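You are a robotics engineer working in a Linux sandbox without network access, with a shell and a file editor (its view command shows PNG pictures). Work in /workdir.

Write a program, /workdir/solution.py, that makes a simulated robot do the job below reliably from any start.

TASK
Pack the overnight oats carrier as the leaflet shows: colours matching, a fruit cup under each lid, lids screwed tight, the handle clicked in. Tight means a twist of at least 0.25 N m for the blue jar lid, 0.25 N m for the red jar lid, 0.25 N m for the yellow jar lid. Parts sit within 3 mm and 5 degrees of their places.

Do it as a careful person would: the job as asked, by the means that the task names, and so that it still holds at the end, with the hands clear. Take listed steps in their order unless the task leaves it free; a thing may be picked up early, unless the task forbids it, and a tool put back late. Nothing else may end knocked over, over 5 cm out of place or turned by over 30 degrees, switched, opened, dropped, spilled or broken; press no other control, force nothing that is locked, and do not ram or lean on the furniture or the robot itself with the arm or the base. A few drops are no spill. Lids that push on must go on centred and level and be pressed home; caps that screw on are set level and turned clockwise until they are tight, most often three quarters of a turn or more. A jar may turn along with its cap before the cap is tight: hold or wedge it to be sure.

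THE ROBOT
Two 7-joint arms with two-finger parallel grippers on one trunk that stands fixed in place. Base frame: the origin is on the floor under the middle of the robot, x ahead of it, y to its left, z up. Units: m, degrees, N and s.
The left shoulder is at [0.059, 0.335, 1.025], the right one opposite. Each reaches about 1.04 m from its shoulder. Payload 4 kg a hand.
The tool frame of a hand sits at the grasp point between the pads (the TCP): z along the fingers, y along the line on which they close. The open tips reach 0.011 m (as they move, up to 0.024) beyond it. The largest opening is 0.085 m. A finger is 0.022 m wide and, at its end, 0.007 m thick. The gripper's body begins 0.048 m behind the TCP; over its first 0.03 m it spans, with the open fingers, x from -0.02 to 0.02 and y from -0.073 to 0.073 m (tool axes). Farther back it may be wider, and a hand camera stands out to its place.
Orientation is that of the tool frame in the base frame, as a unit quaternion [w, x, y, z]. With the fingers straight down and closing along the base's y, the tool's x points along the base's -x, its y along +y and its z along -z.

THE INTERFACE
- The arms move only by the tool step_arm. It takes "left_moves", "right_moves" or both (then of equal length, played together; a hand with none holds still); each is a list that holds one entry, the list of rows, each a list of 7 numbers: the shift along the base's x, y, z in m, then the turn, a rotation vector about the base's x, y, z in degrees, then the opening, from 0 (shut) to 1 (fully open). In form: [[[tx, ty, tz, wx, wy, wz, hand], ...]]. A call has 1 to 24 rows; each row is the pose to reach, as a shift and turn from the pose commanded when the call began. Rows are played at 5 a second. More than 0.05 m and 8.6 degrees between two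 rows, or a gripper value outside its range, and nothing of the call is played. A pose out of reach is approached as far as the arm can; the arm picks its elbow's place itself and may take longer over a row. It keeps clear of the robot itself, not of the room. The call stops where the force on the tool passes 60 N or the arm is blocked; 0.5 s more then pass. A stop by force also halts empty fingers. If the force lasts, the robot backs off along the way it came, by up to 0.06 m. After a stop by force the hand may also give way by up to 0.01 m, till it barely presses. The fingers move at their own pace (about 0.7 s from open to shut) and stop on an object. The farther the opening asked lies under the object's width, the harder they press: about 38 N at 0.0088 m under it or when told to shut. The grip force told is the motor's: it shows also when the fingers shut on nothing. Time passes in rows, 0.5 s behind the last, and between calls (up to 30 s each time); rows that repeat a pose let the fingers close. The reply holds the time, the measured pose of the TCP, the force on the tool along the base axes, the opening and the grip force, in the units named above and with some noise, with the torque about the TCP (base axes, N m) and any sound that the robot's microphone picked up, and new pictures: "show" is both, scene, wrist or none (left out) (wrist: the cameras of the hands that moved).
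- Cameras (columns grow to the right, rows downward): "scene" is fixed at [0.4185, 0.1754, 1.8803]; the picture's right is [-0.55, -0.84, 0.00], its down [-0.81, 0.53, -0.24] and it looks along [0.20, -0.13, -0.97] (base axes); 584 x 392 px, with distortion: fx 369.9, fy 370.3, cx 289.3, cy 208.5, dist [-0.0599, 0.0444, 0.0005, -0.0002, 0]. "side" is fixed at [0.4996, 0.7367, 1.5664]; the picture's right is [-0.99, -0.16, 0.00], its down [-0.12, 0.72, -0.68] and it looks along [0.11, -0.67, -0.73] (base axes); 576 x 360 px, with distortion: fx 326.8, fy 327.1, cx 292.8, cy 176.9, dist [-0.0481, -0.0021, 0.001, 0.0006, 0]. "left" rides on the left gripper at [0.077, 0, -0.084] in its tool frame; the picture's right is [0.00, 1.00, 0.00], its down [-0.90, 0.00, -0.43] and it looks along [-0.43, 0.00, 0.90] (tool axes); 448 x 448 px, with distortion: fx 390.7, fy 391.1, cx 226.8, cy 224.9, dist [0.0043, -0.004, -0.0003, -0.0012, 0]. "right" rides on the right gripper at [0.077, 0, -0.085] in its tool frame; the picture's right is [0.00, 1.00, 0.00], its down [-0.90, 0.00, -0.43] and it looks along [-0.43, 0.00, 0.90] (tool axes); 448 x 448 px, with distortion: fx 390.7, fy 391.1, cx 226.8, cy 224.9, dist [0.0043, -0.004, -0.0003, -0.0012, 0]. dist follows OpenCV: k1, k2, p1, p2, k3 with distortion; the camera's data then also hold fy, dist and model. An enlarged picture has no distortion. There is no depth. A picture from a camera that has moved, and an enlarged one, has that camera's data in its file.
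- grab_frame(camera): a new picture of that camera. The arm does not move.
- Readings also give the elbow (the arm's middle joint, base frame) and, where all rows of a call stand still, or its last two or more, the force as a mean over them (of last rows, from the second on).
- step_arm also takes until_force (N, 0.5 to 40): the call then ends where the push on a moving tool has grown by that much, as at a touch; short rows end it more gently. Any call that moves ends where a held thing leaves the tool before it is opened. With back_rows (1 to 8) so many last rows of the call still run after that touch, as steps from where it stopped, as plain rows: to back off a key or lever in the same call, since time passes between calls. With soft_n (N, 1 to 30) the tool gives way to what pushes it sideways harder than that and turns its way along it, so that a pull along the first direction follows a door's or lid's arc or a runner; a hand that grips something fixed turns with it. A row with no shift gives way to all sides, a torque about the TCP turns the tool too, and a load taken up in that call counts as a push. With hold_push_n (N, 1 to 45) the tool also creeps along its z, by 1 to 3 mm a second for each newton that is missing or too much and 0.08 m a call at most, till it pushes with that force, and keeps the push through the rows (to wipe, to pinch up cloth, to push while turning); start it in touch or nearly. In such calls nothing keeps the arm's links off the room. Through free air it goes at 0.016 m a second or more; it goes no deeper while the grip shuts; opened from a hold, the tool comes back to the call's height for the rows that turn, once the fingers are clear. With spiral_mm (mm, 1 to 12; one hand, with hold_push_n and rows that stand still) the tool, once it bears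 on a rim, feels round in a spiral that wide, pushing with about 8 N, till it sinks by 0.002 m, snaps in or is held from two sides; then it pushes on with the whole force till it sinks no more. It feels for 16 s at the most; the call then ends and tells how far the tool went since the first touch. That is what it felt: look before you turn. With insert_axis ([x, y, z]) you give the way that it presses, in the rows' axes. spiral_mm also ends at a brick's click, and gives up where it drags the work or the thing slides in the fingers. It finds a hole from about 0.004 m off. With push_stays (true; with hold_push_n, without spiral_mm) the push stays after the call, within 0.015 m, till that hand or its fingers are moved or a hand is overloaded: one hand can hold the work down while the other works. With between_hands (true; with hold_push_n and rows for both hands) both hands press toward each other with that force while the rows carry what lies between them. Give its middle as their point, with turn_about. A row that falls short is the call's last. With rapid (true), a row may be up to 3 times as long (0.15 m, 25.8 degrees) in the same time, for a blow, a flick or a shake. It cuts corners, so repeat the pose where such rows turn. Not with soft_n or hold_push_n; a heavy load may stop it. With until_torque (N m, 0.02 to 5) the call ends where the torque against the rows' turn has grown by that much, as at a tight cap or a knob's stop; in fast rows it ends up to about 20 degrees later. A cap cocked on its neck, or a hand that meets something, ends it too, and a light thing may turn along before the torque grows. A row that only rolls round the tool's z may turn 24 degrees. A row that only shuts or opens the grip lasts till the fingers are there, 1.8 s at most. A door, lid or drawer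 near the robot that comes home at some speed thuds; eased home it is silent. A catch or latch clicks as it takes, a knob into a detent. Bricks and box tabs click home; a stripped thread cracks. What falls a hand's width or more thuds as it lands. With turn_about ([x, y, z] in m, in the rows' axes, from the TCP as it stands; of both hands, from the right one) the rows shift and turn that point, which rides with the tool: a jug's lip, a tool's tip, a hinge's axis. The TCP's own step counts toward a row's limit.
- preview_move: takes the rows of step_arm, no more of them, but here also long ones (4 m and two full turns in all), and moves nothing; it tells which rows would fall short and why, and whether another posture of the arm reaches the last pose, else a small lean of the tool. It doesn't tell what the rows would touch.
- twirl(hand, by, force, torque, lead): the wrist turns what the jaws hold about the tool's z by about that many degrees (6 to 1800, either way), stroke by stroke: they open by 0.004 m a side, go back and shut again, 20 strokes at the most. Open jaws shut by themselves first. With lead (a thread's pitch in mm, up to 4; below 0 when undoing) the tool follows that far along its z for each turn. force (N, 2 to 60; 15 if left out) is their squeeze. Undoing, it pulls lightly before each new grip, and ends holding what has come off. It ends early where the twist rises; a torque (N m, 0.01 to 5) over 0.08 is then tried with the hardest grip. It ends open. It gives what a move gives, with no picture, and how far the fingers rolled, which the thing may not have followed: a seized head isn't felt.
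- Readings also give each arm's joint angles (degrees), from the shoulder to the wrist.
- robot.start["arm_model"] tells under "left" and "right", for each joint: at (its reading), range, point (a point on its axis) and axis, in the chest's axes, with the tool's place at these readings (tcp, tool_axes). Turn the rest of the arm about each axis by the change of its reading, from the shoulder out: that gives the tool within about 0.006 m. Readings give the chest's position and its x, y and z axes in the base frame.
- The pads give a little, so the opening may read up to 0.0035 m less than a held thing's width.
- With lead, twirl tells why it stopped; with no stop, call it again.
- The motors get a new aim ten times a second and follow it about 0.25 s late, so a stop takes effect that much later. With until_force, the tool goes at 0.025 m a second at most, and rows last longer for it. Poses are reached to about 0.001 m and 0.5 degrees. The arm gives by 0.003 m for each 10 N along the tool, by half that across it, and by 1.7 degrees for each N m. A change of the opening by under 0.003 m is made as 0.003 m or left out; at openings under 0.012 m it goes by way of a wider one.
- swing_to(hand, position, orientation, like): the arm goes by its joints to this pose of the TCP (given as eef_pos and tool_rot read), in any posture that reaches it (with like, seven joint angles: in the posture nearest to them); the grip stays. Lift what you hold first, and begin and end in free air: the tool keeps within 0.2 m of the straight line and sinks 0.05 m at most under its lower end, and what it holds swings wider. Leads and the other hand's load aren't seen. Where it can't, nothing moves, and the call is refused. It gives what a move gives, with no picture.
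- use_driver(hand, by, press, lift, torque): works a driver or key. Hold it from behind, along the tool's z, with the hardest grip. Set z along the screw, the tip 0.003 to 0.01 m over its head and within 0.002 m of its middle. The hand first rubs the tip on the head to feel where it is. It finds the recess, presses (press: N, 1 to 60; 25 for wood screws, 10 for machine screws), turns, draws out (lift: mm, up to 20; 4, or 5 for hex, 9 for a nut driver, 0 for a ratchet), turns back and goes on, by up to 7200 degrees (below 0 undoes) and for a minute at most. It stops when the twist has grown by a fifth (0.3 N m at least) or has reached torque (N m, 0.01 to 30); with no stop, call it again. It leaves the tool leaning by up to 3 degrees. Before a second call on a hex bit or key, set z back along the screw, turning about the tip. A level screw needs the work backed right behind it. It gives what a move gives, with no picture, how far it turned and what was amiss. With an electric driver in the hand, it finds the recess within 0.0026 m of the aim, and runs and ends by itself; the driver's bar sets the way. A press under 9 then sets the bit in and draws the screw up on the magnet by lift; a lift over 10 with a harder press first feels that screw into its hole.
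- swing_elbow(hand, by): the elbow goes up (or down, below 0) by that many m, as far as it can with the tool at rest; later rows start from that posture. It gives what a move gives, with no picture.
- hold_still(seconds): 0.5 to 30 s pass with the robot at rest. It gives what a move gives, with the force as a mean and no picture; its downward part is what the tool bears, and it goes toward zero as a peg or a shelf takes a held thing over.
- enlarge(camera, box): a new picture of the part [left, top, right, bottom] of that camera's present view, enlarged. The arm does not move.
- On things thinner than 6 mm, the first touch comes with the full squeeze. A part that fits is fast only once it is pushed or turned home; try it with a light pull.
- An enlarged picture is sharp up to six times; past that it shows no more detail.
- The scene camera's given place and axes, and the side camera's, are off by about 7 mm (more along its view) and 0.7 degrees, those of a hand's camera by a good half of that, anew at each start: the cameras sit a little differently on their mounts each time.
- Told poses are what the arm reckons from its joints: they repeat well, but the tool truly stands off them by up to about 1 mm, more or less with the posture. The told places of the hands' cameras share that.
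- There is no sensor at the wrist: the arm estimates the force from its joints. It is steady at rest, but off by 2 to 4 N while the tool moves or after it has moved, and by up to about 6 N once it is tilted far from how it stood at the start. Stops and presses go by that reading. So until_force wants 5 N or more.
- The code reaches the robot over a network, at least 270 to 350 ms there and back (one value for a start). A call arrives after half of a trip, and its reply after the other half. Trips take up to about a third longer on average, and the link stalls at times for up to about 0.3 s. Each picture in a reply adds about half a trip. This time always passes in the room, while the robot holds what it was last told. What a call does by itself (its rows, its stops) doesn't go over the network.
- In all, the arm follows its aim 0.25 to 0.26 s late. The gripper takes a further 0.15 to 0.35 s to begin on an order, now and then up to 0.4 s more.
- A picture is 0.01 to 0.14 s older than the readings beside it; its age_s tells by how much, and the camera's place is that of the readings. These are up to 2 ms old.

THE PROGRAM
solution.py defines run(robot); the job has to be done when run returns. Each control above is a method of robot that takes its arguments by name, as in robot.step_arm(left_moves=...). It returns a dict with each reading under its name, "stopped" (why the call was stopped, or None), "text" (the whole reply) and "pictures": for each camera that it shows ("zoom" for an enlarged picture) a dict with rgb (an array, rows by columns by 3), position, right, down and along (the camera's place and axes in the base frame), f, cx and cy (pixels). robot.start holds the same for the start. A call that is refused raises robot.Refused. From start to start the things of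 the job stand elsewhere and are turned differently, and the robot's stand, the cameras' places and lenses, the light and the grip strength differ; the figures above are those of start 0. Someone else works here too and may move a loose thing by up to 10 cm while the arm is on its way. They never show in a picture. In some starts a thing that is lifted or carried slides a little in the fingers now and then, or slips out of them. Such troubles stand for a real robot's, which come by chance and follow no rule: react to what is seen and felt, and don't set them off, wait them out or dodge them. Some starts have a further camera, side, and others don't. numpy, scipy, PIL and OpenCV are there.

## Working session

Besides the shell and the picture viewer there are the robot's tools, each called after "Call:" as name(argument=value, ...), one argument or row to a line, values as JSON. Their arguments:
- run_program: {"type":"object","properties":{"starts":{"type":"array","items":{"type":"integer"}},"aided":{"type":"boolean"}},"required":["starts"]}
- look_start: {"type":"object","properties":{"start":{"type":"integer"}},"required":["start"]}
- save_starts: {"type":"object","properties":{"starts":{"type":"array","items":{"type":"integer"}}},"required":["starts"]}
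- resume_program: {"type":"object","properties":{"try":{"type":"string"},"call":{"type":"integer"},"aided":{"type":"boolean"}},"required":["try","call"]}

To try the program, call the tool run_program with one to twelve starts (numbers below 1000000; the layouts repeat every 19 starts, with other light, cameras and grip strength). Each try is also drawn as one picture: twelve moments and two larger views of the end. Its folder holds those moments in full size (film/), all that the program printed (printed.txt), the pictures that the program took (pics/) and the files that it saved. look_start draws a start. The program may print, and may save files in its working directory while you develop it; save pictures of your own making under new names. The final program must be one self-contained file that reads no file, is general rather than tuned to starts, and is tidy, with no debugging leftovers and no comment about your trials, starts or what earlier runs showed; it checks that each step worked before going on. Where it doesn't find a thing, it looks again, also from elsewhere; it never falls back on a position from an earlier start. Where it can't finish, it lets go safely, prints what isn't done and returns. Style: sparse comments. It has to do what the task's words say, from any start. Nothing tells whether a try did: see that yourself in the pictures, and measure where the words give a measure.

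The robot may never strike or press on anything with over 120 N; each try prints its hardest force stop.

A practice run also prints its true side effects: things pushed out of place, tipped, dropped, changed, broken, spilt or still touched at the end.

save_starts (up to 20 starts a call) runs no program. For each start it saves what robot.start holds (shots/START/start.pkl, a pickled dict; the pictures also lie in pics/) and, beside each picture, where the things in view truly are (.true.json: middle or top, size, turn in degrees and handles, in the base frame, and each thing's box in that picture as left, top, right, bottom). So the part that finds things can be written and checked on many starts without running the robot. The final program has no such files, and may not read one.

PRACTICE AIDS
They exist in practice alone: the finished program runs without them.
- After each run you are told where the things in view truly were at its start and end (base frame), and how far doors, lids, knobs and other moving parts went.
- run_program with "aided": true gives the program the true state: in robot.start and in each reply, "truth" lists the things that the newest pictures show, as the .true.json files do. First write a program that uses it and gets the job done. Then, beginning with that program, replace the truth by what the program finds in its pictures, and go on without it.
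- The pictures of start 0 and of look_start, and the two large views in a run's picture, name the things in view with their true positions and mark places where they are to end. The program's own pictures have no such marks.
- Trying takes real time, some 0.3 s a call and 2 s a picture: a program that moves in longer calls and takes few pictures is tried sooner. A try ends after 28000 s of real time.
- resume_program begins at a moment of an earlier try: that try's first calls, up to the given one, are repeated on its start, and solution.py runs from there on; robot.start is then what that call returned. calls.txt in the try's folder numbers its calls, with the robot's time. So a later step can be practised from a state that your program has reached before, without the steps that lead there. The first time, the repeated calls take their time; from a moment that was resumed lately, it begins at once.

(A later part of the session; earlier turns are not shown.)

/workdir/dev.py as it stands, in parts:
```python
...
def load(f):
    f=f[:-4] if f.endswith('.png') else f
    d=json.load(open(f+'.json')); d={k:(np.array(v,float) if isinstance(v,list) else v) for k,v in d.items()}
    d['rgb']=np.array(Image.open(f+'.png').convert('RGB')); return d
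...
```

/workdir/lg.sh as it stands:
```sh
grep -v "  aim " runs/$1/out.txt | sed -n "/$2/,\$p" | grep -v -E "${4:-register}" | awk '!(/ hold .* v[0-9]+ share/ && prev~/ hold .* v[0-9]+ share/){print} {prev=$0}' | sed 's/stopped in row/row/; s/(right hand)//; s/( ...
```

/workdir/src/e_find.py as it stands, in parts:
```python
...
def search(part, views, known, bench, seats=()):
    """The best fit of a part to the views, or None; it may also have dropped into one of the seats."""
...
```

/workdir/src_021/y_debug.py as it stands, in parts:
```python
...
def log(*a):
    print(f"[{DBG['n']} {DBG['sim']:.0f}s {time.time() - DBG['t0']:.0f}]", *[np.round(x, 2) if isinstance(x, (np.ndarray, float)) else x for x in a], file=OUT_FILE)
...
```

Call:
run_program(
  starts=[1003,1006,1001,1010],
  aided=true,
)

```text
start 1003: the program ran to its end; ended at 1244 s after 473 calls; force stops 0; side effects: none; picture: runs/022_start1003/film.png
truly, at the start (base frame, m): blue oats jar middle [0.625, 0.34, 0.789], turned -90.0 degrees; blueberry cup middle [0.835, 0.286, 0.76], turned 152.0 degrees; blue picnic spoon middle [0.715, -0.2, 0.806], turned -90.0 degrees; red oats jar middle [0.545, 0.528, 0.765], turned 70.0 degrees; raspberry cup middle [0.71, 0.33, 0.767], turned -90.0 degrees; red picnic spoon middle [0.715, -0.255, 0.806], turned -90.0 degrees; yellow oats jar middle [0.599, 0.251, 0.789], turned 43.0 degrees; banana cup middle [0.707, 0.446, 0.767], turned -174.0 degrees; yellow picnic spoon middle [0.715, -0.145, 0.806], turned -90.0 degrees; ice pack middle [0.774, -0.326, 0.783], turned 59.0 degrees; ice pack middle [0.809, 0.414, 0.783], turned -93.0 degrees; blue jar lid middle [0.812, -0.199, 0.768], turned 48.0 degrees; red jar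 lid middle [0.614, -0.361, 0.768], turned -56.0 degrees; yellow jar lid middle [0.602, -0.24, 0.768], turned 76.0 degrees; carry handle middle [0.8, 0.05, 0.826], turned -90.0 degrees; jar carrier middle [0.661, 0.05, 0.771], turned -90.0 degrees
truly, at the end (base frame, m): blue oats jar middle [0.64, 0.128, 0.795], turned -1.0 degrees; blueberry cup middle [0.64, 0.128, 0.829], turned -127.0 degrees; blue picnic spoon middle [0.688, 0.128, 0.812], turned -91.0 degrees; red oats jar middle [0.639, 0.051, 0.795], turned 179.0 degrees; raspberry cup middle [0.639, 0.052, 0.829], turned 109.0 degrees; red picnic spoon middle [0.687, 0.05, 0.812], turned -91.0 degrees; yellow oats jar middle [0.638, -0.027, 0.795], turned 89.0 degrees; banana cup middle [0.638, -0.027, 0.829], turned 22.0 degrees; yellow picnic spoon middle [0.685, -0.028, 0.812], turned -91.0 degrees; ice pack middle [0.716, 0.001, 0.789], turned 89.0 degrees; ice pack middle [0.718, 0.097, 0.789], turned -91.0 degrees; blue jar lid middle [0.64, 0.128, 0.83], turned 163.0 degrees; red jar lid middle [0.639, 0.051, 0.83], turned 107.0 degrees; yellow jar lid middle [0.638, -0.027, 0.83], turned 75.0 degrees; carry handle middle [0.663, 0.05, 0.833], turned -91.0 degrees
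truly, parts that move: cutlery drawer slides from 0 (shut) to 340 (open) mm: 0 at the start, 0 to 0 on the way, 0 at the end
blue jar: it has moved
The carrier is packed.

start 1006: the program ran to its end; ended at 1280 s after 503 calls; force stops 0; side effects: none; picture: runs/022_start1006/film.png
truly, at the start (base frame, m): blue oats jar middle [0.637, 0.394, 0.789], turned -93.0 degrees; blueberry cup middle [0.736, 0.295, 0.767], turned -39.0 degrees; blue picnic spoon middle [0.715, -0.15, 0.806], turned -90.0 degrees; red oats jar middle [0.614, 0.522, 0.789], turned 0.0 degrees; raspberry cup middle [0.71, 0.38, 0.767], turned -90.0 degrees; red picnic spoon middle [0.715, -0.205, 0.806], turned -90.0 degrees; yellow oats jar middle [0.625, 0.3, 0.789], turned -90.0 degrees; banana cup middle [0.739, 0.484, 0.767], turned -57.0 degrees; yellow picnic spoon middle [0.715, -0.095, 0.806], turned -90.0 degrees; ice pack middle [0.62, -0.173, 0.783], turned -61.0 degrees; ice pack middle [0.594, 0.47, 0.783], turned -176.0 degrees; blue jar lid middle [0.599, -0.295, 0.768], turned 30.0 degrees; red jar lid middle [0.785, -0.122, 0.768], turned -151.0 degrees; yellow jar lid middle [0.771, -0.289, 0.768], turned 81.0 degrees; carry handle middle [0.8, 0.1, 0.826], turned -90.0 degrees; jar carrier middle [0.661, 0.1, 0.771], turned -90.0 degrees
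truly, at the end (base frame, m): blue oats jar middle [0.644, 0.178, 0.795], turned -1.0 degrees; blueberry cup middle [0.644, 0.178, 0.829], turned 162.0 degrees; blue picnic spoon middle [0.691, 0.178, 0.812], turned -91.0 degrees; red oats jar middle [0.643, 0.1, 0.795], turned 89.0 degrees; raspberry cup middle [0.644, 0.1, 0.829], turned -92.0 degrees; red picnic spoon middle [0.69, 0.1, 0.812], turned -91.0 degrees; yellow oats jar middle [0.642, 0.022, 0.795], turned -1.0 degrees; banana cup middle [0.642, 0.023, 0.829], turned 11.0 degrees; yellow picnic spoon middle [0.689, 0.022, 0.812], turned -90.0 degrees; ice pack middle [0.72, 0.052, 0.789], turned -91.0 degrees; ice pack middle [0.72, 0.146, 0.789], turned 90.0 degrees; blue jar lid middle [0.644, 0.178, 0.83], turned -157.0 degrees; red jar lid middle [0.643, 0.1, 0.83], turned 116.0 degrees; yellow jar lid middle [0.642, 0.022, 0.83], turned -66.0 degrees; carry handle middle [0.667, 0.1, 0.833], turned -91.0 degrees
yellow spoon: it is not in the hand
The carrier is packed.

start 1001: the program ran to its end; ended at 1345 s after 521 calls; force stops 0; side effects: none; picture: runs/022_start1001/film.png
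truly, at the start (base frame, m): blue oats jar middle [0.632, 0.379, 0.789], turned -7.0 degrees; blueberry cup middle [0.801, 0.233, 0.767], turned -54.0 degrees; blue picnic spoon middle [0.715, -0.2, 0.806], turned -90.0 degrees; red oats jar middle [0.609, 0.46, 0.789], turned -85.0 degrees; raspberry cup middle [0.727, 0.322, 0.767], turned -160.0 degrees; red picnic spoon middle [0.715, -0.255, 0.806], turned -90.0 degrees; yellow oats jar middle [0.642, 0.239, 0.789], turned -20.0 degrees; banana cup middle [0.713, 0.4, 0.767], turned 73.0 degrees; yellow picnic spoon middle [0.715, -0.145, 0.806], turned -90.0 degrees; ice pack middle [0.699, -0.397, 0.769], turned -177.0 degrees; ice pack middle [0.813, 0.412, 0.783], turned -54.0 degrees; blue jar lid middle [0.775, -0.326, 0.768], turned 0.0 degrees; red jar lid middle [0.627, -0.216, 0.768], turned -120.0 degrees; yellow jar lid middle [0.784, -0.221, 0.768], turned 4.0 degrees; carry handle middle [0.8, 0.05, 0.826], turned -90.0 degrees; jar carrier middle [0.661, 0.05, 0.771], turned -90.0 degrees
truly, at the end (base frame, m): blue oats jar middle [0.646, 0.081, 0.795], turned 90.0 degrees; blueberry cup middle [0.646, 0.081, 0.829], turned -103.0 degrees; blue picnic spoon middle [0.693, 0.082, 0.812], turned -90.0 degrees; red oats jar middle [0.646, 0.003, 0.795], turned 1.0 degrees; raspberry cup middle [0.645, 0.003, 0.829], turned 48.0 degrees; red picnic spoon middle [0.694, 0.003, 0.812], turned -89.0 degrees; yellow oats jar middle [0.646, -0.074, 0.795], turned 91.0 degrees; banana cup middle [0.646, -0.074, 0.829], turned 57.0 degrees; yellow picnic spoon middle [0.694, -0.075, 0.812], turned -97.0 degrees; ice pack middle [0.724, -0.043, 0.789], turned -90.0 degrees; ice pack middle [0.723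, 0.052, 0.789], turned -90.0 degrees; blue jar lid middle [0.646, 0.081, 0.83], turned -158.0 degrees; red jar lid middle [0.646, 0.003, 0.83], turned -98.0 degrees; yellow jar lid middle [0.646, -0.074, 0.83], turned -71.0 degrees; carry handle middle [0.67, 0.004, 0.833], turned -89.0 degrees
blue jar: the carrier had moved
blue jar: it has slid in the fingers
handle: the left arm was stopped: stopped in row 6 (left hand): the held thing left the tool; the commanded pose is now the measured one
The carrier is packed.

start 1010: the program ran to its end; ended at 1462 s after 596 calls; force stops 0; side effects: none; picture: runs/022_start1010/film.png
truly, at the start (base frame, m): blue oats jar middle [0.625, 0.39, 0.789], turned -90.0 degrees; blueberry cup middle [0.812, 0.464, 0.767], turned -88.0 degrees; blue picnic spoon middle [0.715, -0.15, 0.806], turned -90.0 degrees; red oats jar middle [0.586, 0.505, 0.789], turned 118.0 degrees; raspberry cup middle [0.71, 0.38, 0.767], turned -90.0 degrees; red picnic spoon middle [0.715, -0.205, 0.806], turned -90.0 degrees; yellow oats jar middle [0.641, 0.316, 0.789], turned -69.0 degrees; banana cup middle [0.722, 0.469, 0.767], turned -63.0 degrees; yellow picnic spoon middle [0.715, -0.095, 0.806], turned -90.0 degrees; ice pack middle [0.759, -0.38, 0.749], turned 14.0 degrees; ice pack middle [0.786, 0.284, 0.783], turned 118.0 degrees; blue jar lid middle [0.606, -0.298, 0.768], turned -111.0 degrees; red jar lid middle [0.635, -0.143, 0.768], turned -25.0 degrees; yellow jar lid middle [0.807, -0.161, 0.768], turned 46.0 degrees; carry handle middle [0.8, 0.1, 0.826], turned -90.0 degrees; jar carrier middle [0.661, 0.1, 0.771], turned -90.0 degrees
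truly, at the end (base frame, m): blue oats jar middle [0.65, 0.133, 0.795], turned -1.0 degrees; blueberry cup middle [0.65, 0.133, 0.829], turned 140.0 degrees; blue picnic spoon middle [0.697, 0.133, 0.812], turned -90.0 degrees; red oats jar middle [0.649, 0.055, 0.795], turned 179.0 degrees; raspberry cup middle [0.649, 0.055, 0.829], turned 105.0 degrees; red picnic spoon middle [0.696, 0.054, 0.812], turned -90.0 degrees; yellow oats jar middle [0.648, -0.023, 0.795], turned -1.0 degrees; banana cup middle [0.648, -0.023, 0.829], turned -120.0 degrees; yellow picnic spoon middle [0.695, -0.023, 0.812], turned -90.0 degrees; ice pack middle [0.726, 0.007, 0.789], turned -90.0 degrees; ice pack middle [0.727, 0.102, 0.789], turned -91.0 degrees; blue jar lid middle [0.65, 0.133, 0.83], turned 71.0 degrees; red jar lid middle [0.649, 0.055, 0.83], turned 132.0 degrees; yellow jar lid middle [0.648, -0.023, 0.83], turned -103.0 degrees; carry handle middle [0.673, 0.055, 0.833], turned -90.0 degrees
blue jar: the carrier had moved
blue jar: it does not go in
red spoon: the right arm was stopped: stopped in row 14 (right hand): the held thing left the tool; the commanded pose is now the measured one
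The carrier is packed.
```

```bash
cd /workdir && grep -h "swing" runs/022_start*/out.txt | cut -c1-220; echo; ./lg.sh 022_start1001 "SNAP pack yellow spoon" 60 "aim" | cut -c1-220
```

```text
[507 1308s 3023] swing handle v155 share 0.90 n 364 w 2 [667.8   2.7 875.2] tilt 0.3 yaw 0.7 err [-0.2 -0.3  1.2] 0
[507 1308s 3023]    swing 2 [ 0.37 -0.03  0.01] whole [ 0.48 -1.12  0.8 ]
[459 1206s 2727] swing handle v137 share 0.83 n 338 w 2 [663.3  49.5 872.6] tilt 0.2 yaw -1.2 err [ 0.3  0.5 -0.4] 0
[459 1206s 2727]    swing 2 [ 0.61 -0.53 -0.01] whole [ 0.35 -0.18 -1.74]
[487 1242s 2685] swing handle v150 share 0.82 n 329 w 2 [664.  103.3 873.7] tilt 0.2 yaw -1.3 err [1.  1.3 0.7] 0
[487 1242s 2685]    swing 2 [ 0.59 -0.02 -0.  ] whole [ 1.11  1.27 -0.67]
[582 1427s 3253] swing handle v173 share 0.82 n 334 w 2 [669.9  55.  872.9] tilt 0.8 yaw -0.4 err [-0.1 -1.   0.9] 1
[582 1427s 3253]    swing 2 [-1.88 -0.31  0.02] whole [-1.64 -0.66 -1.84]

411 SNAP pack yellow spoon
417 inspect yellow spoon v127 share 0.81 n 92 w 2 [ 714.6 -145.2 805.9] tilt 0.0 yaw 1.3 err [-0.4 -0.2 -0.1] 0
417 seated 74.8 -6.31 0.75
417 plan yellow spoon right spare 1 target 0 of 1 cost 1.44 pick 0.44 g 0.08 [ 0. -4.79 106.16] 20.0
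419 pick yellow spoon v128 share 0.69 n 40 w 1 [ 714.7 -145.3 806. ] tilt 0.4 yaw 1.3 err [-0.3 -0.3 -0. ] 0
420 right {'until_force': 9} F [ 1.2 -0.4 -0.7] T [ 0.01 -0.02 0.12] gap 12.8 
421 gripped 6.0 34.4 [ 1.2 -0.8 -1.3]
422 right {'until_force': 20} F [ 1.6 -0.5 -2.1] T [ 0.19 0.03 -0.1 ] gap 6.0 
423 hold yellow spoon v129 share 0.76 n 41 w 1 [ 714.9 -145. 844.3] tilt 0.6 yaw 1.4 err [-0.1 0. 0.3] 1
423 hold change [-0.19 -0.03 0. -0.01 0.1 -0.02] 6.0
423 align 79.35 0.99
423 tight or long way 0.02 13
426 track carrier v130 share 0.79 n 170 w 1 [667.1 3.2 771.2] tilt 0.0 yaw 0.7 err [-0.9 -0.8 0.2] 0
426 hold yellow spoon v130 share 0.76 n 41 w 1 [690.3 -74. 870.3] tilt 0.1 yaw 0.4 err [-0.7 0. 0.3] 0
426 hold change [-0.1 -0.03 0. -0. 0.04 -0.02] 6.0
426 align 0.84 0.39
427 right {'until_force': 7} F [ 1.3 -0.8 0.2] T [-0.01 0.06 0.12] gap 6.0 
428 right {'until_force': 7} F [ 0.9 -0.3 0.9] T [0.13 0.02 0.08] gap 6.0 
428 descent yellow spoon left -0.37 xy [ 0.59 -0.04]
431 track carrier v131 share 0.77 n 200 w 1 [667.1 3.4 771.2] tilt 0.0 yaw 0.7 err [-0.9 -0.6 0.2] 0
431 verify yellow spoon v131 share 0.46 n 26 w 1 [691.2 -74.9 812.2] tilt 0.2 yaw 0.8 err [-0.8 0.1 0.2] 0
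431 seated 0.48 -0.07 0.23
431 SNAP pack handle
436 inspect handle v133 share 0.93 n 325 w 2 [800.2 50.7 826.7] tilt 0.0 yaw 0.0 err [0.2 0.7 0.7] 0
436 seated 141.22 -6.0 0.69
436 plan handle left spare 1 target 0 of 1 cost 1.04 pick 0.55 g 0.22 [ -3.86 4.1 145.6 ] 27.99
438 pick handle v134 share 0.89 n 127 w 1 [799.9 50.2 827. ] tilt 0.1 yaw -0.0 err [-0.1 0.2 1. ] 0
439 left {'until_force': 9} F [ 2.6 1.8 -0.8] T [-0.3 0.19 -0.4 ] gap 27.6 
440 gripped 19.6 35.9 [ 2.5 1.8 -0.8]
441 left {'until_force': 20} F [ 1.8 0.4 -3.2] T [-0.15 0.02 -0.47] gap 19.6 
442 hold handle v135 share 0.86 n 71 w 1 [799.6 50.9 858.9] tilt 0.1 yaw 0.1 err [-0.4 0.9 0.9] 0
442 hold change [-0.09 0.23 0.44 0.09 0.02 -0.02] 19.6
442 align 141.56 0.62
442 tight or long way 0.02 17
443 left {} F [ 2.4 0.1 -1.8] T [-0.11 -0.03 -0.24] gap 10.8 row 6 : the held thing left the tool
443 TROUBLE handle the left arm was stopped: row 6 : the held thing left the tool; the commanded pose is now the measured one
445 locate handle NOT FOUND
451 locate handle share 0.95 n 541 w 3 [797.3 30.6 766.8] tilt 104.0 yaw -0.5 err [0.3 0.6 0.8] 104
451 SNAP pack handle
455 inspect handle v140 share 0.95 n 322 w 2 [796.3 30.4 766.9] tilt 103.8 yaw 0.1 err [-0.7 0.4 0.9] 104
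455 seated 67.44 23.94 103.9
455 plan handle left spare 1 target 0 of 7 cost inf pick inf g 1.0 [-12. 0. 135.] 90.0
455 plan handle left spare 0.5 target 0 of 7 cost inf pick inf g 1.0 [-12. 0. 135.] 90.0
455 rescue handle left 0.5 124 -1.74 12.0 [ 16.09 -122.6 98.79] [-0.8 -0.01 0.59]
457 pick handle v141 share 0.91 n 82 w 1 [796.3 30.2 766.9] tilt 103.7 yaw -1.7 err [-0.7 0.2 0.9] 104
458 left {'until_force': 9} F [ 2.3 0.4 -0.7] T [-0.17 0.15 0.04] gap 18.4 
459 gripped 13.6 32.7 [ 1.8 -1.9 -1. ]
459 slant [-0.71 -0.71 0. ] [2.37 5.95]
460 left {'until_force': 20} F [ 5. -1. -1.3] T [ 0.5 -0.15 0.38] gap 14.0 
460 resting place 16.89 [699.58 254.37 768.24] 90.0
461 hold handle v142 share 0.66 n 33 w 1 [766.4 -0.2 810.5] tilt 103.4 yaw -2.5 err [-0.6 -0.2 8.5] 112
461 hold change [-1.23 0.6 0.32 0.02 0.09 -0.05] 14.0
461 align 327.14 94.23
461 tight or long way 0.02 36
465 hold handle v143 share 0.17 n 8 w 0 [699.8 325.9 779.2] tilt 90.1 yaw 148.6 err [ 5.8 12.9 -5.8] 109
465 hold change [ 0.05 0.32 0.12 0.02 -0.01 0.01] 12.0
465 align 0.48 0.52
466 left {'until_force': 7} F [1.4 1. 5.9] T [-0.44 -0.19 -0.09] gap 12.0 
466 descent handle left 0.41 xy [-0.05 -0.5 ]
468 SNAP pack handle
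```

View /workdir/runs/022_start1001/film.png

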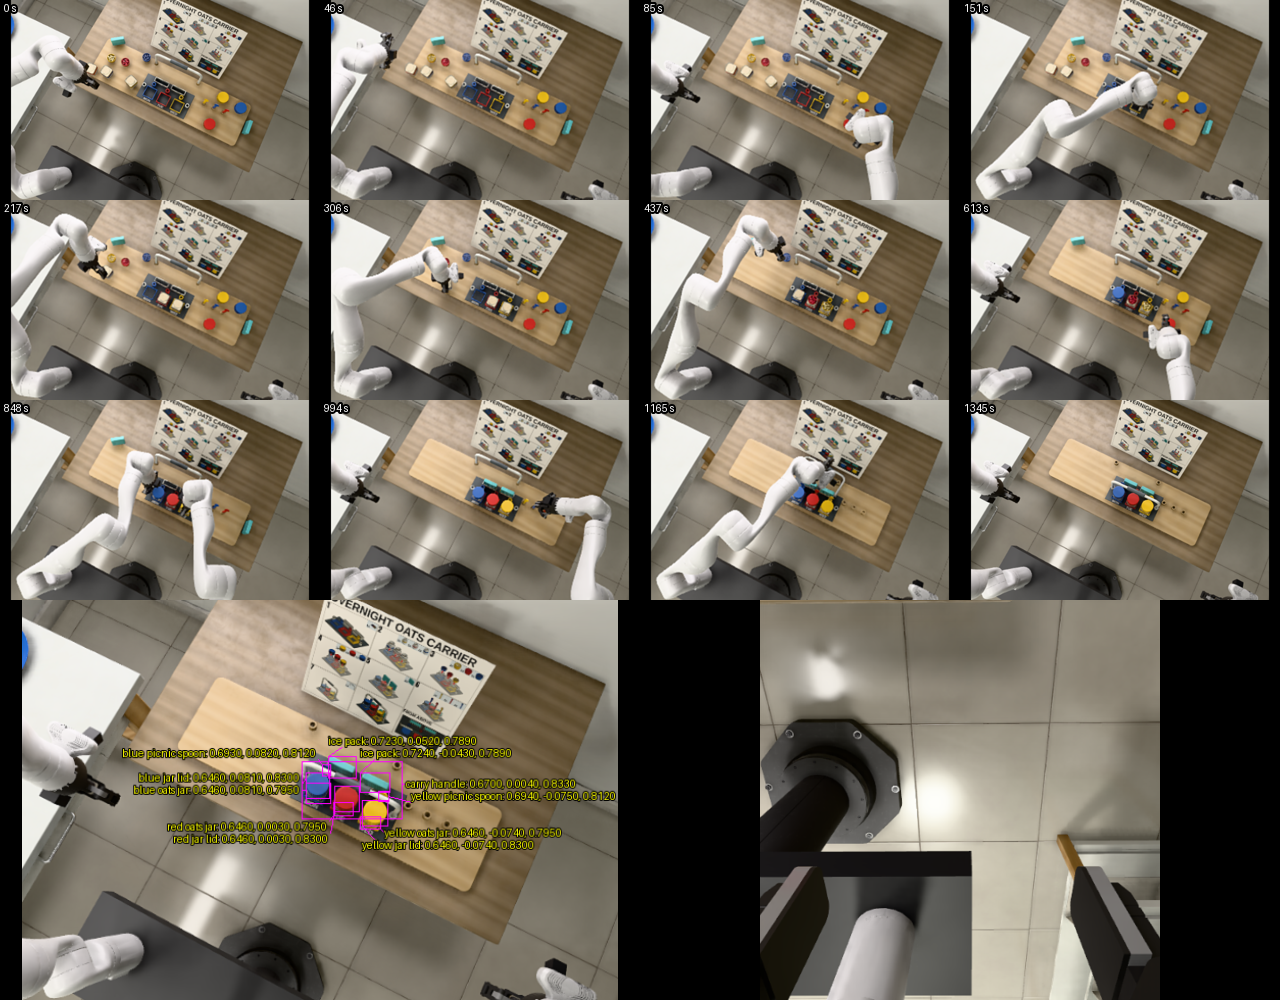

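```bash
cd /workdir && cat > t49.py <<'EOF'
import pickle,sys
import numpy as np
for run in sys.argv[2:]:
    D=pickle.load(open(f'runs/{run}/log.pkl','rb')); last={}
    for i,v in enumerate(D['log']):
        for t in v['truth'] or []:
            if any(k in t['name'] for k in sys.argv[1].split(',')):
                s=np.r_[np.array(t['centre'])*1000,t['yaw'],t['tilt']]
                if t['name'] not in last or np.abs(s-last[t['name']]).max()>1.5:
                    print(run,'v',i,'call',v['call'],t['name'],s.round()); last[t['name']]=s
EOF
python3 t49.py "carrier,yellow picnic" 022_start1001; python3 t49.py carrier 022_start1010; ./lg.sh 022_start1001 "SNAP pack blue jar" 75 "aim" | cut -c1-200
```

```text
022_start1001 v 0 call 4 yellow picnic spoon [ 715. -145.  806.  -90.    0.]
022_start1001 v 0 call 4 jar carrier [661.  50. 771. -90.   0.]
022_start1001 v 38 call 101 jar carrier [667.   3. 771. -89.   0.]
022_start1001 v 129 call 423 yellow picnic spoon [ 715. -145.  844.  -89.    1.]
022_start1001 v 130 call 426 yellow picnic spoon [691. -74. 870. -90.   0.]
022_start1001 v 131 call 431 yellow picnic spoon [692. -75. 812. -89.   0.]
022_start1001 v 135 call 442 carrier leaflet [977.  42. 873. -91.   0.]
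022_start1001 v 142 call 461 yellow picnic spoon [692. -74. 812. -91.   0.]
022_start1001 v 143 call 465 yellow picnic spoon [692. -74. 812. -97.   0.]
022_start1001 v 158 call 518 yellow picnic spoon [694. -75. 812. -97.   0.]
022_start1001 v 158 call 518 jar carrier [670.   4. 771. -89.   0.]
022_start1010 v 0 call 4 jar carrier [661. 100. 771. -90.   0.]
022_start1010 v 38 call 101 jar carrier [668.  54. 771. -90.   0.]
022_start1010 v 53 call 161 jar carrier [670.  54. 771. -91.   0.]
022_start1010 v 170 call 574 carrier leaflet [966.  69. 873. -90.   0.]
022_start1010 v 176 call 593 jar carrier [673.  55. 771. -90.   0.]
83 SNAP pack blue jar
88 inspect blue jar v34 share 0.89 n 168 w 2 [631.4 379.4 789.3] tilt 0.0 yaw -6.6 err [-0.6 0.4 0.3] 0
88 seated 251.08 -5.83 6.62
88 plan blue jar left spare 1 target 0 of 1 cost 0.28 pick 0.0 g 0.23 [ 0. 0. 53.54] 0.0
90 pick blue jar v35 share 0.86 n 52 w 1 [631.7 379.3 789.7] tilt 0.3 yaw 83.4 err [-0.3 0.3 0.7] 0
91 left {'until_force': 9} F [ 1.6 0.8 -0.1] T [-0.15 0.22 -0.19] gap 56.8 
92 gripped 50.8 21.1 [0.8 0.7 1.9]
93 left {'until_force': 20} F [ 0.1 -0.5 -2. ] T [-0.1 -0.23 -0.2 ] gap 50.8 
94 hold blue jar v36 share 0.91 n 69 w 1 [631.7 378.3 819.7] tilt 0.3 yaw 83.5 err [-0.3 0.3 0.7] 0
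94 hold change [-0.11 -0.69 -0.89 -0.01 0.02 -0.06] 50.8
94 align 250.59 96.48
94 tight or long way 0.02 32
97 track carrier v37 share 0.00 n 1 w 0 [660.6 50.2 771.3] tilt 0.0 yaw -0.0 err [-0.4 0.2 0.3] 0
97 track carrier v37 share 0.05 n 12 w 0 [665.1 49.6 771.2] tilt 0.0 yaw 1.0 err [ 4.1 -0.4 0.2] 0
97 track carrier v37 share 0.05 n 12 w 0 [665. 57.4 771.2] tilt 0.0 yaw 0.8 err [4. 7.4 0.2] 0
97 track carrier v37 share 0.02 n 4 w 0 [670.2 57.2 771.2] tilt 0.0 yaw -9.9 err [9.2 7.2 0.2] 0
97 track carrier v37 share 0.03 n 7 w 0 [658.4 55.5 771.2] tilt 0.0 yaw 16.5 err [-2.6 5.5 0.2] 0
97 tight or long way 0.02 31
103 track carrier v39 share 0.07 n 64 w 0 [660.7 50.5 771.2] tilt 0.0 yaw 0.1 err [-6.3 47.5 0.2] 0
103 track carrier v39 share 0.14 n 123 w 0 [665.2 52.4 771.2] tilt 0.0 yaw 1.0 err [-1.8 49.4 0.2] 0
103 track carrier v39 share 0.15 n 120 w 0 [665.1 58.2 771.2] tilt 0.0 yaw 1.1 err [-1.9 55.2 0.2] 0
103 track carrier v39 share 0.14 n 120 w 0 [665.1 58.2 771.2] tilt 0.0 yaw 1.1 err [-1.9 55.2 0.2] 0
103 track carrier v39 share 0.08 n 66 w 0 [659.8 58.5 771.3] tilt 0.0 yaw 10.9 err [-7.2 55.5 0.3] 0
103 track carrier v39 share 0.80 n 665 w 2 [666.2 2.6 771. ] tilt 0.0 yaw 1.1 err [-0.8 -0.4 -0. ] 0
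103 TROUBLE blue jar the carrier had moved
105 hold blue jar v40 share 0.39 n 28 w 0 [630.9 389.5 994.7] tilt 0.3 yaw -179.6 err [ 9.9 1.5 16.7] 4
105 slid blue jar v40 share 0.56 n 26 w 0 [634.6 389.6 981.6] tilt 13.5 yaw -179.9 err [13.6 1.6 3.6] 4
105 bare 0.54 0.56
105 hold change [ 0.43 0.06 -0.32 -0.01 -0.11 -0.02] 49.6
105 TROUBLE blue jar it has slid in the fingers
105 resting place 3.37 [629.58 249.39 754.24] 0.0
106 hold blue jar v41 share 0.34 n 26 w 0 [631.2 389.7 994.6] tilt 0.4 yaw -179.5 err [10.2 1.7 16.6] 4
106 slid blue jar v41 share 0.53 n 24 w 0 [626.4 389.9 987.9] tilt 17.1 yaw -179.3 err [5.4 1.9 9.9] 4
106 bare 0.5 0.5
106 hold change [ 0.26 0.14 -0.1 0.03 -0.12 0.05] 49.6
106 align 239.97 45.48
106 tight or long way 0.02 22
108 left {'until_force': 7} F [ 1.7 0.7 -1.8] T [-0.15 0.04 0.06] gap 49.6 
109 left {'until_force': 7} F [ 1.8 1.1 -0.5] T [-0.29 0.1 -0.15] gap 49.6 row 9 : touch
109 descent blue jar left 17.98 xy [ 0.3 -0.36]
111 SNAP pack blue jar
116 moved? blue jar 0.21 162.5
116 locate blue jar share 0.88 n 141 w 2 [620. 255.4 789.4] tilt 0.0 yaw 30.3 err [-1. 0.4 0.4] 0
116 seated 176.42 -5.51 29.21
116 plan blue jar left spare 1 target 0 of 1 cost 0.34 pick 0.0 g 0.23 [ 0. 0. 53.54] 0.0
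118 pick blue jar v44 share 0.82 n 50 w 1 [620.1 254.9 789.6] tilt 0.2 yaw 120.3 err [-0.9 -0.1 0.6] 0
119 left {'until_force': 9} F [0.7 1.9 0.3] T [-0.34 -0.15 -0.07] gap 57.2 
120 gripped 50.8 24.1 [0.7 0.4 3.3]
121 left {'until_force': 20} F [ 2.5 0.8 -2.2] T [-0.25 0.2 -0.1 ] gap 50.8 
122 hold blue jar v45 share 0.91 n 68 w 1 [619.9 254.6 819.4] tilt 0.2 yaw 120.3 err [-0.1 -0.4 1.4] 0
122 hold change [ 0.04 0.23 -0.52 0.28 -0.08 0.13] 50.8
122 align 175.64 60.82
122 tight or long way 0.02 22
125 track carrier v46 share 0.73 n 168 w 1 [666.7 3.2 771.1] tilt 0.0 yaw 1.1 err [-0.3 0.2 0.1] 0
125 hold blue jar v46 share 0.87 n 66 w 1 [641.4 80. 825.3] tilt 0.4 yaw -179.0 err [0.4 0. 1.3] 0
125 hold change [ 0.09 0.02 -0.02 0.03 -0.13 0.06] 50.8
125 align 0.83 0.38
126 left {'until_force': 7} F [2.5 1.7 2.1] T [-0.08 0.07 -0.18] gap 50.8 
126 descent blue jar left 0.93 xy [0.41 0.15]
129 track carrier v47 share 0.74 n 206 w 1 [666.5 3.3 771.3] tilt 0.0 yaw 1.1 err [-0.5 0.3 0.3] 0
129 verify blue jar v47 share 0.92 n 49 w 1 [641.7 80.8 796.6] tilt 0.3 yaw -178.8 err [ 0.7 -0.2 1.6] 0
129 seated 0.9 1.37 0.3
129 SNAP pack yellow cup
134 inspect yellow cup v49 share 0.69 n 154 w 2 [712.5 400.6 767.1] tilt 0.0 yaw -28.8 err [-0.5 0.6 0.1] 0
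134 seated 480.66 -62.12 0.0
134 plan yellow cup left spare 1 target 0 of 1 cost 0.55 pick 0.07 g 0.02 [-6.31 0. 38.31] 15.0
137 pick yellow cup v50 share 0.83 n 94 w 1 [712.5 400.4 767.4] tilt 0.1 yaw -58.8 err [-0.5 0.4 0.4] 0
138 left {'until_force': 9} F [ 0. -0.2 0.4] T [ 0.14 -0.14 -0.23] gap 52.0 
139 gripped 44.8 17.1 [ 1.4 -0.4 -1.1]
140 left {'until_force': 20} F [ 0.3 -0.2 -2.7] T [-0.07 -0.03 -0.34] gap 44.8 
141 hold yellow cup v51 share 0.81 n 84 w 1 [713.5 400.2 791.2] tilt 0.3 yaw -58.8 err [-0.5 0.2 0.2] 0
141 hold change [ 0.57 -0.84 0.03 0.06 -0.08 0. ] 44.8
141 align 483.48 15.06
141 tight or long way 0.02 46
145 track carrier v52 share 0.77 n 139 w 1 [666.1 4. 771.3] tilt 0.0 yaw 1.1 err [-0.9 1. 0.3] 0
```

```bash
cd /workdir && grep -h " hold .* err " runs/0{1[0-9],2[0-9]}_start*/out.txt /dev/null -H 2>/dev/null | python3 -c "
import sys,re
seen=set()
for l in sys.stdin:
    m=re.search(r'runs/(\S+)/out.txt:\[(\d+).*hold (.*?) v\d+ share (\S+).*err \[(.*?)\] (\d+)',l)
    if not m: continue
    e=[float(x) for x in m[5].split()]
    if e[2]>4 and (m[1],m[3]) not in seen and abs(e[2])<60: seen.add((m[1],m[3])); print(m[1],m[2],m[3],m[4],e,m[6])
" | tail -40; grep -h "slid " runs/0{1[0-9],2[0-9]}_start*/out.txt -H | grep -c share; cat off.py; sed -n 1,203p src/d_parts.py
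```

```text
013_start6 77 red jar 0.82 [1.5, -1.1, 4.9] 0
013_start6 104 yellow jar 0.40 [0.5, -1.2, 4.9] 2
014_start13 94 yellow jar 0.26 [-1.4, -1.2, 29.8] 2
015_start3 158 blue spoon 0.79 [0.2, 6.8, 6.8] 1
015_start9 223 yellow spoon 0.50 [-0.5, -4.4, 6.0] 11
016_start0 64 blue spoon 0.54 [-0.5, -0.7, 5.7] 0
016_start12 64 blue spoon 0.63 [-0.3, 0.3, 4.8] 0
016_start13 95 red spoon 0.66 [0.4, 0.4, 5.5] 1
016_start3 98 red spoon 0.67 [-0.3, 0.3, 4.5] 1
016_start9 64 blue spoon 0.62 [-0.6, 0.7, 8.0] 0
017_start0 396 right ice pack 0.31 [-1.6, 0.2, 21.1] 0
017_start26 105 yellow jar 0.26 [0.2, -0.6, 31.9] 1
017_start28 120 yellow jar 0.26 [9.4, 0.6, 29.1] 65
017_start3 102 yellow jar 0.37 [-0.6, 0.2, 5.8] 0
017_start3 312 left ice pack 0.46 [-0.7, 1.1, 20.9] 0
017_start3 370 right ice pack 0.85 [-90.8, 154.6, 23.5] 0
018_start41 84 red jar 0.35 [0.4, 0.3, 6.5] 0
018_start47 85 blue jar 0.21 [-0.3, 10.2, 26.2] 90
019_start57 1531 blue spoon 0.70 [-2.3, 0.9, 4.1] 0
020_start90 412 right ice pack 0.06 [-0.0, -3.8, 31.0] 1
022_start1001 105 blue jar 0.39 [9.9, 1.5, 16.7] 4
022_start1001 461 handle 0.66 [-0.6, -0.2, 8.5] 112
022_start1003 427 yellow spoon 0.80 [0.1, 0.3, 8.4] 1
022_start1006 87 red jar 0.47 [0.6, 0.2, 10.2] 0
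022_start1006 371 blue spoon 0.59 [0.4, 0.7, 11.9] 1
022_start1010 105 blue jar 0.38 [5.4, 1.4, 17.0] 3
022_start1010 176 yellow cup 0.18 [-0.2, 0.5, 4.6] 0
191
import pickle,sys,glob,time,json
exec(''.join(l for f in sorted(glob.glob('src/[a-e]*.py')) for l in open(f) if '#DBG' not in l))
from mont import mont
np.set_printoptions(suppress=True,linewidth=200,precision=2)
class FA:
    def __init__(s): s.mount=np.eye(4); s.cast=np.zeros(2)
def views_of(run,pick=None):
    D=pickle.load(open(f'runs/{run}/log.pkl','rb')); arms={h:FA() for h in HANDS}; V=[]
    for l in D['log']: arms[l['hand']].mount=l['mount']
    for i,l in enumerate(D['log']):
        if pick is not None and i not in pick: V.append(None); continue
        pic=dict(l['pic'])
        if isinstance(pic['rgb'],bytes): pic['rgb']=cv2.imdecode(np.frombuffer(pic['rgb'],np.uint8),1)
        a=arms[l['hand']]; a.pose=l['tool']; a.gap=l['gap']; v=View(pic,a); v.log=l; v.hand=l['hand']; v.index=i; V.append(v)
    return V,arms,D['truth']
def draw(v,items,others=Solids([]),k=2,mask=False):
    im=cv2.resize(v.rgb.astype(np.uint8),None,fx=k,fy=k,interpolation=cv2.INTER_CUBIC)
    if mask: cv2.drawContours(im,[c*k for c in cv2.findContours(1-v.clear,cv2.RETR_LIST,cv2.CHAIN_APPROX_NONE)[0]],-1,(0,255,255),1)
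    for sh,T in items:
        e=v.visible(sh,T,sum((o.opaque.at(U) for o,U in items if o is not sh),others))
        if len(e):
            n,f,w,s=v.match(e,.0015,sh.on_hand); p=v.project(e[:,POINT])[0]
            for a,b,c in zip(p,f,w): cv2.circle(im,tuple(((a+.5)*k).astype(int)),1,(0,255,0) if c>0 and norm(a-b)*s<.0006+.9*s else (255,0,255),-1)
    return im
def crop(v,c,r=.06,im=None,size=220,k=1):
    px,d=v.project(np.array([c],float)); px=px[0]; h=v.f*r/d[0]
    if d[0]<.03 or not(0<px[0]<v.size[0] and 0<px[1]<v.size[1]): return None
    im=v.rgb.astype(np.uint8) if im is None else im
    s=size/(2*h*k); M=np.array([[s,0,size/2-s*px[0]*k],[0,s,size/2-s*px[1]*k]])
    return cv2.warpAffine(im,M,(size,size),flags=cv2.INTER_CUBIC if s>1 else cv2.INTER_AREA)
def truth_of(p,tr):
    key={'jar':'oats','pack':'ice'}.get(p.name.split()[-1],p.name.split()[-1]); c=p.name.split()[0]
    c={'blue':'blue','red':'rasp','yellow':'banana'}[c] if key=='cup' else '' if key in('ice','handle') else c
    L=[t for t in tr if key in t['name'] and t['name'].startswith(c)]
    return min(L,key=lambda t:norm(t['centre']-p.middle) if p.pose is not None else 0) if L else None
def box_centre(p):
    h=p.kind.hull; return place(p.pose,((h.min(0)+h.max(0))/2)[None])[0]
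# ---------------------------------------------------------------- the kit (sizes in mm)

COLOURS = {'blue': BLUE, 'red': RED, 'yellow': YELLOW}
PITCH, FLOOR, POCKET_X, TUBE_X, SLOT_X, SLOT_Y, SOCKET_Y, SLEEVE = 78, 6, -24, 23, 53, 48, 124, 45
FINGER_ROOM = 3.5 * MM


def pinches(width, closing, approach, points, tilts, bites, cost=0.0, skew=4):
    """Grasps (tool pose, width, cost) with the tips a bite beyond a point, tilted about the closing line."""
    grasps = []
    for point, tilt, bite, side in itertools.product(points, tilts, bites, (1, -1)):
        z = rot(closing, tilt) @ approach
        x = np.cross(closing, z)
        aside = skew * np.sin(np.radians(2 * tilt)) * (bite < 8)
        centre = (point + z * bite - x * aside) * MM - z * tip_reach(width * MM)
        T = pose(np.column_stack([side * x, side * np.array(closing), z]), centre)
        grasps.append((T, width * MM, cost + (max(bites) - bite) / 30 + norm(np.subtract(point, points[0])) / 60))
    return grasps


class Kind:
    """A sort of part: how it looks, the room it takes, how it rests and how it may be held."""

    def __init__(self, edges, solids, opaque=None, centre=(0, 0, 0), turns=(np.eye(3),), rests=((Z, 360),),
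                 twin=None, grasps=(), depth=0, tint=OWN, holders=(), rank=0, slack=3, faint=0.5,
                 give=(0.7, 0.3, 0.7, 0.5, 0.8, 0.5), sag=0, capture=1.4, paint=None):
        self.edges = np.vstack(edges)
        self.edges[:, POINT] *= MM
        self.solids, self.opaque = Solids(solids).scaled(MM), Solids(solids if opaque is None else opaque).scaled(MM)
        self.paint = {key: Solids(rows).scaled(MM) for key, rows in (paint or {OWN: solids}).items()}
        self.hull, self.rank = np.unique(np.vstack(self.solids.corners()).round(5), axis=0), rank
        sparse = np.unique((self.edges[:, POINT] / 0.015).round(), axis=0, return_index=True)[1]
        self.balls = as_balls(np.vstack([self.hull, self.edges[sparse, POINT]]))
        self.centre, self.depth, self.tint = np.multiply(centre, MM), depth * MM, tint
        self.slack, self.faint, self.give, self.sag, self.capture = slack * MM, faint, give, sag * MM, capture * MM
        self.fastens, self.slender, self.round = slack > 3, bool(holders), len(turns) > 8
        self.turns, self.holders = pose(np.array(turns)), Solids(holders).scaled(MM)
        self.rests = [(turned_onto(np.eye(4), up, Z), period) for up, period in rests]
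        self.twin = None if twin is None else pose(rot(twin, 180), self.centre - rot(twin, 180) @ self.centre)
        kept = []
        for T, width, cost in grasps:
            alike = kept and np.abs(self.turns[:, None] @ np.array([k[0] for k in kept]) - T).max((2, 3)).min() < 1e-5
            if not alike and self.solids.clearance(moved_balls(T, gripper_balls(width + 2 * FINGER_ROOM))) > 2 * MM:
                end_on = ramp(np.abs(unit((T @ CAMERA)[:3, 3])[2]), 0.9, 0.98)
                kept.append((T, width, cost + 1.5 * end_on))
        self.grasps, self.widths, self.costs = (np.array([k[i] for k in kept]) for i in range(3))


def carrier_kind():
    edges, solids = [rim(box(70, 138), FLOOR, 1, DARK, step=9), rim(box(70, 138), 0, -1, DARK, step=9)], []

    def pocket(hx, hy, x, y, tint):
        for z, up in ((26, 1), (FLOOR + 0.5, -1)):
            edges.append(rim(box(hx + 3, hy + 3, x, y), z, up, tint, step=5))
            edges.append(rim(box(hx, hy, x, y), z, up, tint, hollow=True, step=5))
        for s in (1, -1):
            solids.append(block((1.5, hy + 3, 13), (x + s * (hx + 1.5), y, 13)))
            solids.append(block((hx + 3, 1.5, 13), (x, y + s * (hy + 1.5), 13)))

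    def tube(bore, x, y, z, tint):
        edges.append(prism(oval(10.5, None, x, y, 20), FLOOR + 0.5, z, tint))
        edges.append(rim(oval(bore, None, x, y, 16), z, 1, LIGHT, crease=True, hollow=True))
        solids.append(post(10.5, 0, z, x, y))
    paint = {}
    for tint, row in zip(COLOURS.values(), (1, 0, -1)):
        pocket(26.2, 26.2, POCKET_X, row * PITCH, tint)
        tube(6.6, TUBE_X, row * PITCH, 34, tint)
        paint[tint] = solids[-5:]
    for side in (1, -1):
        pocket(10.1, 36.15, SLOT_X, side * SLOT_Y, LIGHT)
        tube(6.35, 0, side * SOCKET_Y, 28, LIGHT)
    grasps = [grasp for side in (1, -1) for yaw in range(-20, 21, 5) for grasp in pinches(
        21, rot(Z, yaw) @ X, -Z, [(0, side * SOCKET_Y, 23)], side * np.arange(-45, 6, 2.5), (9,), abs(yaw) / 100)]
    return Kind(edges, solids + [block((70, 138, FLOOR / 2), (0, 0, FLOOR / 2))], grasps=grasps, paint=paint)


def jar_kind():
    band = rounded(25.2, 25.2, 8.4)
    return Kind([rim(band, 28, -1, OWN, painted=True), rim(band, 40, 1, OWN, painted=True), flanks(band, 28, 40, PLAIN),
                 prism(rounded(23.1, 23.1, 7.7), 3, 46, PLAIN, crease=True)],
                [block((25.5, 25.5, 27.5), (0, 0, 27.5), 32.5), post(23.3, 55, 70)],
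                opaque=[block((22.8, 22.8, 21.3), (0, 0, 24.5), 29), block((25, 25, 6), (0, 0, 34), 31.5)],
                centre=(0, 0, 34), turns=rot(Z, [0, 90, 180, 270]), rests=((Z, 90), (X, 360), (-Z, 90)), twin=X,
                grasps=pinches(50, Y, -Z, [(0, 0, 34), (0, 0, 42), (0, 0, 48)], range(-135, 136, 15), (16, 6)),
                depth=20, rank=3, faint=0.2, paint={OWN: [block((25.5, 25.5, 6), (0, 0, 34), 32.5)]})


def cup_kind():
    return Kind([prism(oval(22.45), 14, 26, OWN, crease=True),
                 rim(oval(20.6), 26, 1, LIGHT, crease=True, hollow=True, step=1.5),
                 flanks(oval(18), 0, 14, OWN), rim(oval(18), 0, -1, OWN)],
                [post(22.5, 14, 26), post(18, 0, 14)], centre=(0, 0, 15), turns=rot(Z, np.arange(0, 360, 15)),
                rests=((Z, 15), (-Z, 15), (rot(Y, -18) @ X, 360)), twin=X,
                grasps=pinches(45, Y, -Z, [(0, 0, 21), (0, 0, 22.5)], range(-135, 136, 15), (5.5,))
                + pinches(45, Y, -Z, [(0, 0, 15.5)], range(120, 241, 15), (5.5,), 0.5, skew=-4), depth=14, rank=1)


def lid_kind():
    return Kind([rim(oval(28.8), 0, -1, OWN), rim(oval(28.3), 28.5, 1, OWN, crease=True), flanks(oval(29), 2, 26, OWN),
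                 rim(oval(24.5), 0, -1, PLAIN, crease=True, hollow=True)],
                [post(29, 0, 29)], opaque=[post(28, 0.5, 28)], centre=(0, 0, 14.3), turns=rot(Z, np.arange(0, 360, 15)),
                rests=((Z, 15), (-Z, 15), (X, 360)), twin=X,
                grasps=pinches(57, Y, -Z, [(0, 0, 15), (0, 0, 19)], range(-135, 136, 15), (9, 5)), depth=28, slack=7)


def pack_kind():
    half, r = np.array([35, 9, 29]), 2.5
    edges = [moved_edges(pose(np.roll(np.eye(3), k, 0)), flanks(rounded(a, b, r, 3), r - c, c - r, OWN))
             for k in range(3) for a, b, c in [np.roll(half, -k)]]
    around = range(-90, 91, 15)
    return Kind(edges, [block(half)], opaque=[block(half - 1)], turns=[np.eye(3), *rot(np.eye(3), 180)],
                rests=((Z, 180), (Y, 180), (X, 180)),
                grasps=pinches(18, Y, -Z, [(0, 0, 8), (0, 0, 14)], around, (8,))
                + pinches(70, X, -Z, [(0, 0, 6), (0, 0, 14)], around, (10, 3), 0.3)
                + pinches(58, Z, -X, [(6, 0, 0)], around, (10, 3), 0.3), depth=20)


def spoon_kind():
    bowl = pose(rot(Y, -90), (-3, 0, 87))
    return Kind([flanks(oval(6, n=24), 1.5, 62, OWN), rim(oval(5, n=16), 0.3, -1, OWN),
                 moved_edges(bowl, np.vstack([rim(oval(17, 12, n=30), 0, 1, OWN), rim(oval(17, 12, n=30), -1, -1, OWN)]))],
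                [post(6, 0, 72), block((3, 12, 17), (0, 0, 87))],
                opaque=[post(5.8, 0, 62), post(4, 62, 72), block((2, 8, 12), (0, 0, 87))],
                centre=(0, 0, 55), rests=((Z, 360), (X, 360), (-X, 360)), twin=Z,
                grasps=pinches(6, X, -Z, [(0, 0, 88), (0, 0, 93)], range(-60, 61, 10), (10,))
                + [grasp for roll in range(-30, 31, 15) for grasp in pinches(
                    12, rot(Z, roll) @ Y, -Z, [(0, 0, 52)], range(-120, 121, 15), (3, 0.5), 1 + abs(roll) / 100)],
                depth=28, holders=[post(11, 0, 20)], rank=2, give=(0.1, 0.3, 0.1, 0.7, 0.05, 0.5), sag=20, capture=2)


def handle_kind():
    bend = [(0, SOCKET_Y - 30 + 30 * np.cos(a), 105 + 30 * np.sin(a)) for a in np.radians(np.linspace(0, 90, 5))]
    line = np.array([(0, SOCKET_Y, 0), *bend, (0, 45, 135)])
    tubes = [rod(6, a * flip, b * flip) for a, b in zip(line, line[1:]) for flip in ((1, 1, 1), (1, -1, 1))]
    sleeve = rod(10, (0, -45, 135), (0, 45, 135))
    edges = [moved_edges(frame, flanks(oval(6, n=24), -half[2], half[2], GREY, step=5)) for frame, half, _ in tubes]
    grasps = [grasp for roll in range(-90, 91, 10) for grasp in pinches(
        20, rot(Y, roll) @ X, rot(Y, roll) @ -Z, [(0, 0, 135)], (0, -20, 20), (12, 4), abs(roll) / 90)]
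    edges += [moved_edges(sleeve[0], edge) for edge in (
        flanks(oval(10, n=24), -42, 42, SLATE), rim(oval(7.5, n=24), 45, 1, SLATE), rim(oval(7.5, n=24), -45, -1, SLATE))]
    return Kind(edges, tubes + [sleeve],
                centre=(0, 0, 135), turns=rot(Z, [0, 180]), rests=((Z, 180), (X, 360)), grasps=grasps, depth=22, tint=SLATE,
                holders=[post(11, 0, 20, 0, side * SOCKET_Y) for side in (1, -1)], rank=4, slack=7,
                give=(0.5, 0.2, 0.5, 0.1, 0.5, 0.1), sag=10)


def pad_outline(gap):
    """The far edges and tips of both finger pads, in the tool frame."""
    pad = rim(rounded(11.2, 30, 5.6, 4), 0, 1, DARK, step=2)
    pad = pad[(pad[:, 1] > -4) & ((pad[:, 0] < 0) | (pad[:, 1] > 28))]
    pad[:, POINT], pad[:, OUT], pad[:, FACE_A], pad[:, FACE_B] = pad[:, POINT] * MM, pad[:, FACE_A], Z, -Z
    sides = [pose(rot(X, 90), (0, s * (gap / 2 + 0.2 * MM), tip_reach(gap) - 29.6 * MM)) for s in (1, -1)]
    return Outline(np.vstack([moved_edges(side, pad) for side in sides]), Solids([]), on_hand=True)


class Part(Outline):
    """One thing of the kit; seat is its place in the carrier's frame."""

    def __init__(self, name, kind, tint=None, seat=(0, 0, 0)):
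        self.name, self.kind, self.tint = name, kind, tint or kind.tint
        super().__init__(kind.edges.copy(), kind.opaque)
        self.edges[self.edges[:, TINT] == OWN, TINT] = self.tint
        self.bare = Outline(self.edges.copy(), self.opaque)
        self.bare.edges[is_tinted(self.edges), TINT] = PLAIN
        self.standing = Outline(self.edges[self.edges[:, 2] > 22 * MM], self.opaque) if kind.slender else self
        self.seat = pose(p=np.multiply(seat, MM))
        self.pose = self.base = self.holder = self.stage = None
        self.packed = self.tight = False
        self.proud = self.turned = 0.0

    def paint(self, tint):
        """The solids of it that have this tint."""
        return self.kind.paint.get(OWN if tint == self.tint else tint, Solids([])).at(self.pose)

    @property
    def done(self):
        return self.packed and (self.tight or not self.kind.fastens)

    @property
    def middle(self):
        return place(self.pose, self.kind.centre[None])[0]

    @property
    def solids(self):
        return self.kind.solids.at(self.pose)


def kit():
    """The parts in the leaflet's order."""
    jar, cup, lid, pack, spoon = jar_kind(), cup_kind(), lid_kind(), pack_kind(), spoon_kind()

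    def three(noun, kind, x, z):
        return [Part(f'{colour} {noun}', kind, tint, (x, row * PITCH, FLOOR + z))
                for (colour, tint), row in zip(COLOURS.items(), (1, 0, -1))]
    packs = [Part(f'{hand} ice pack', pack, CYAN, (SLOT_X, side * SLOT_Y, FLOOR + 29)) for hand, side in zip(HANDS, (1, -1))]
    for part in packs:
        part.seat[:3, :3] = rot(Z, 90)
    jars, cups, lids = three('jar', jar, POCKET_X, 0), three('cup', cup, POCKET_X, 56), three('lid', lid, POCKET_X, 56)
    for part, base in zip(cups + lids, jars + jars):
        part.base = base
    return jars + cups + lids + packs + three('spoon', spoon, TUBE_X, 0) + [Part('handle', handle_kind(), seat=(0, 0, FLOOR))]
```

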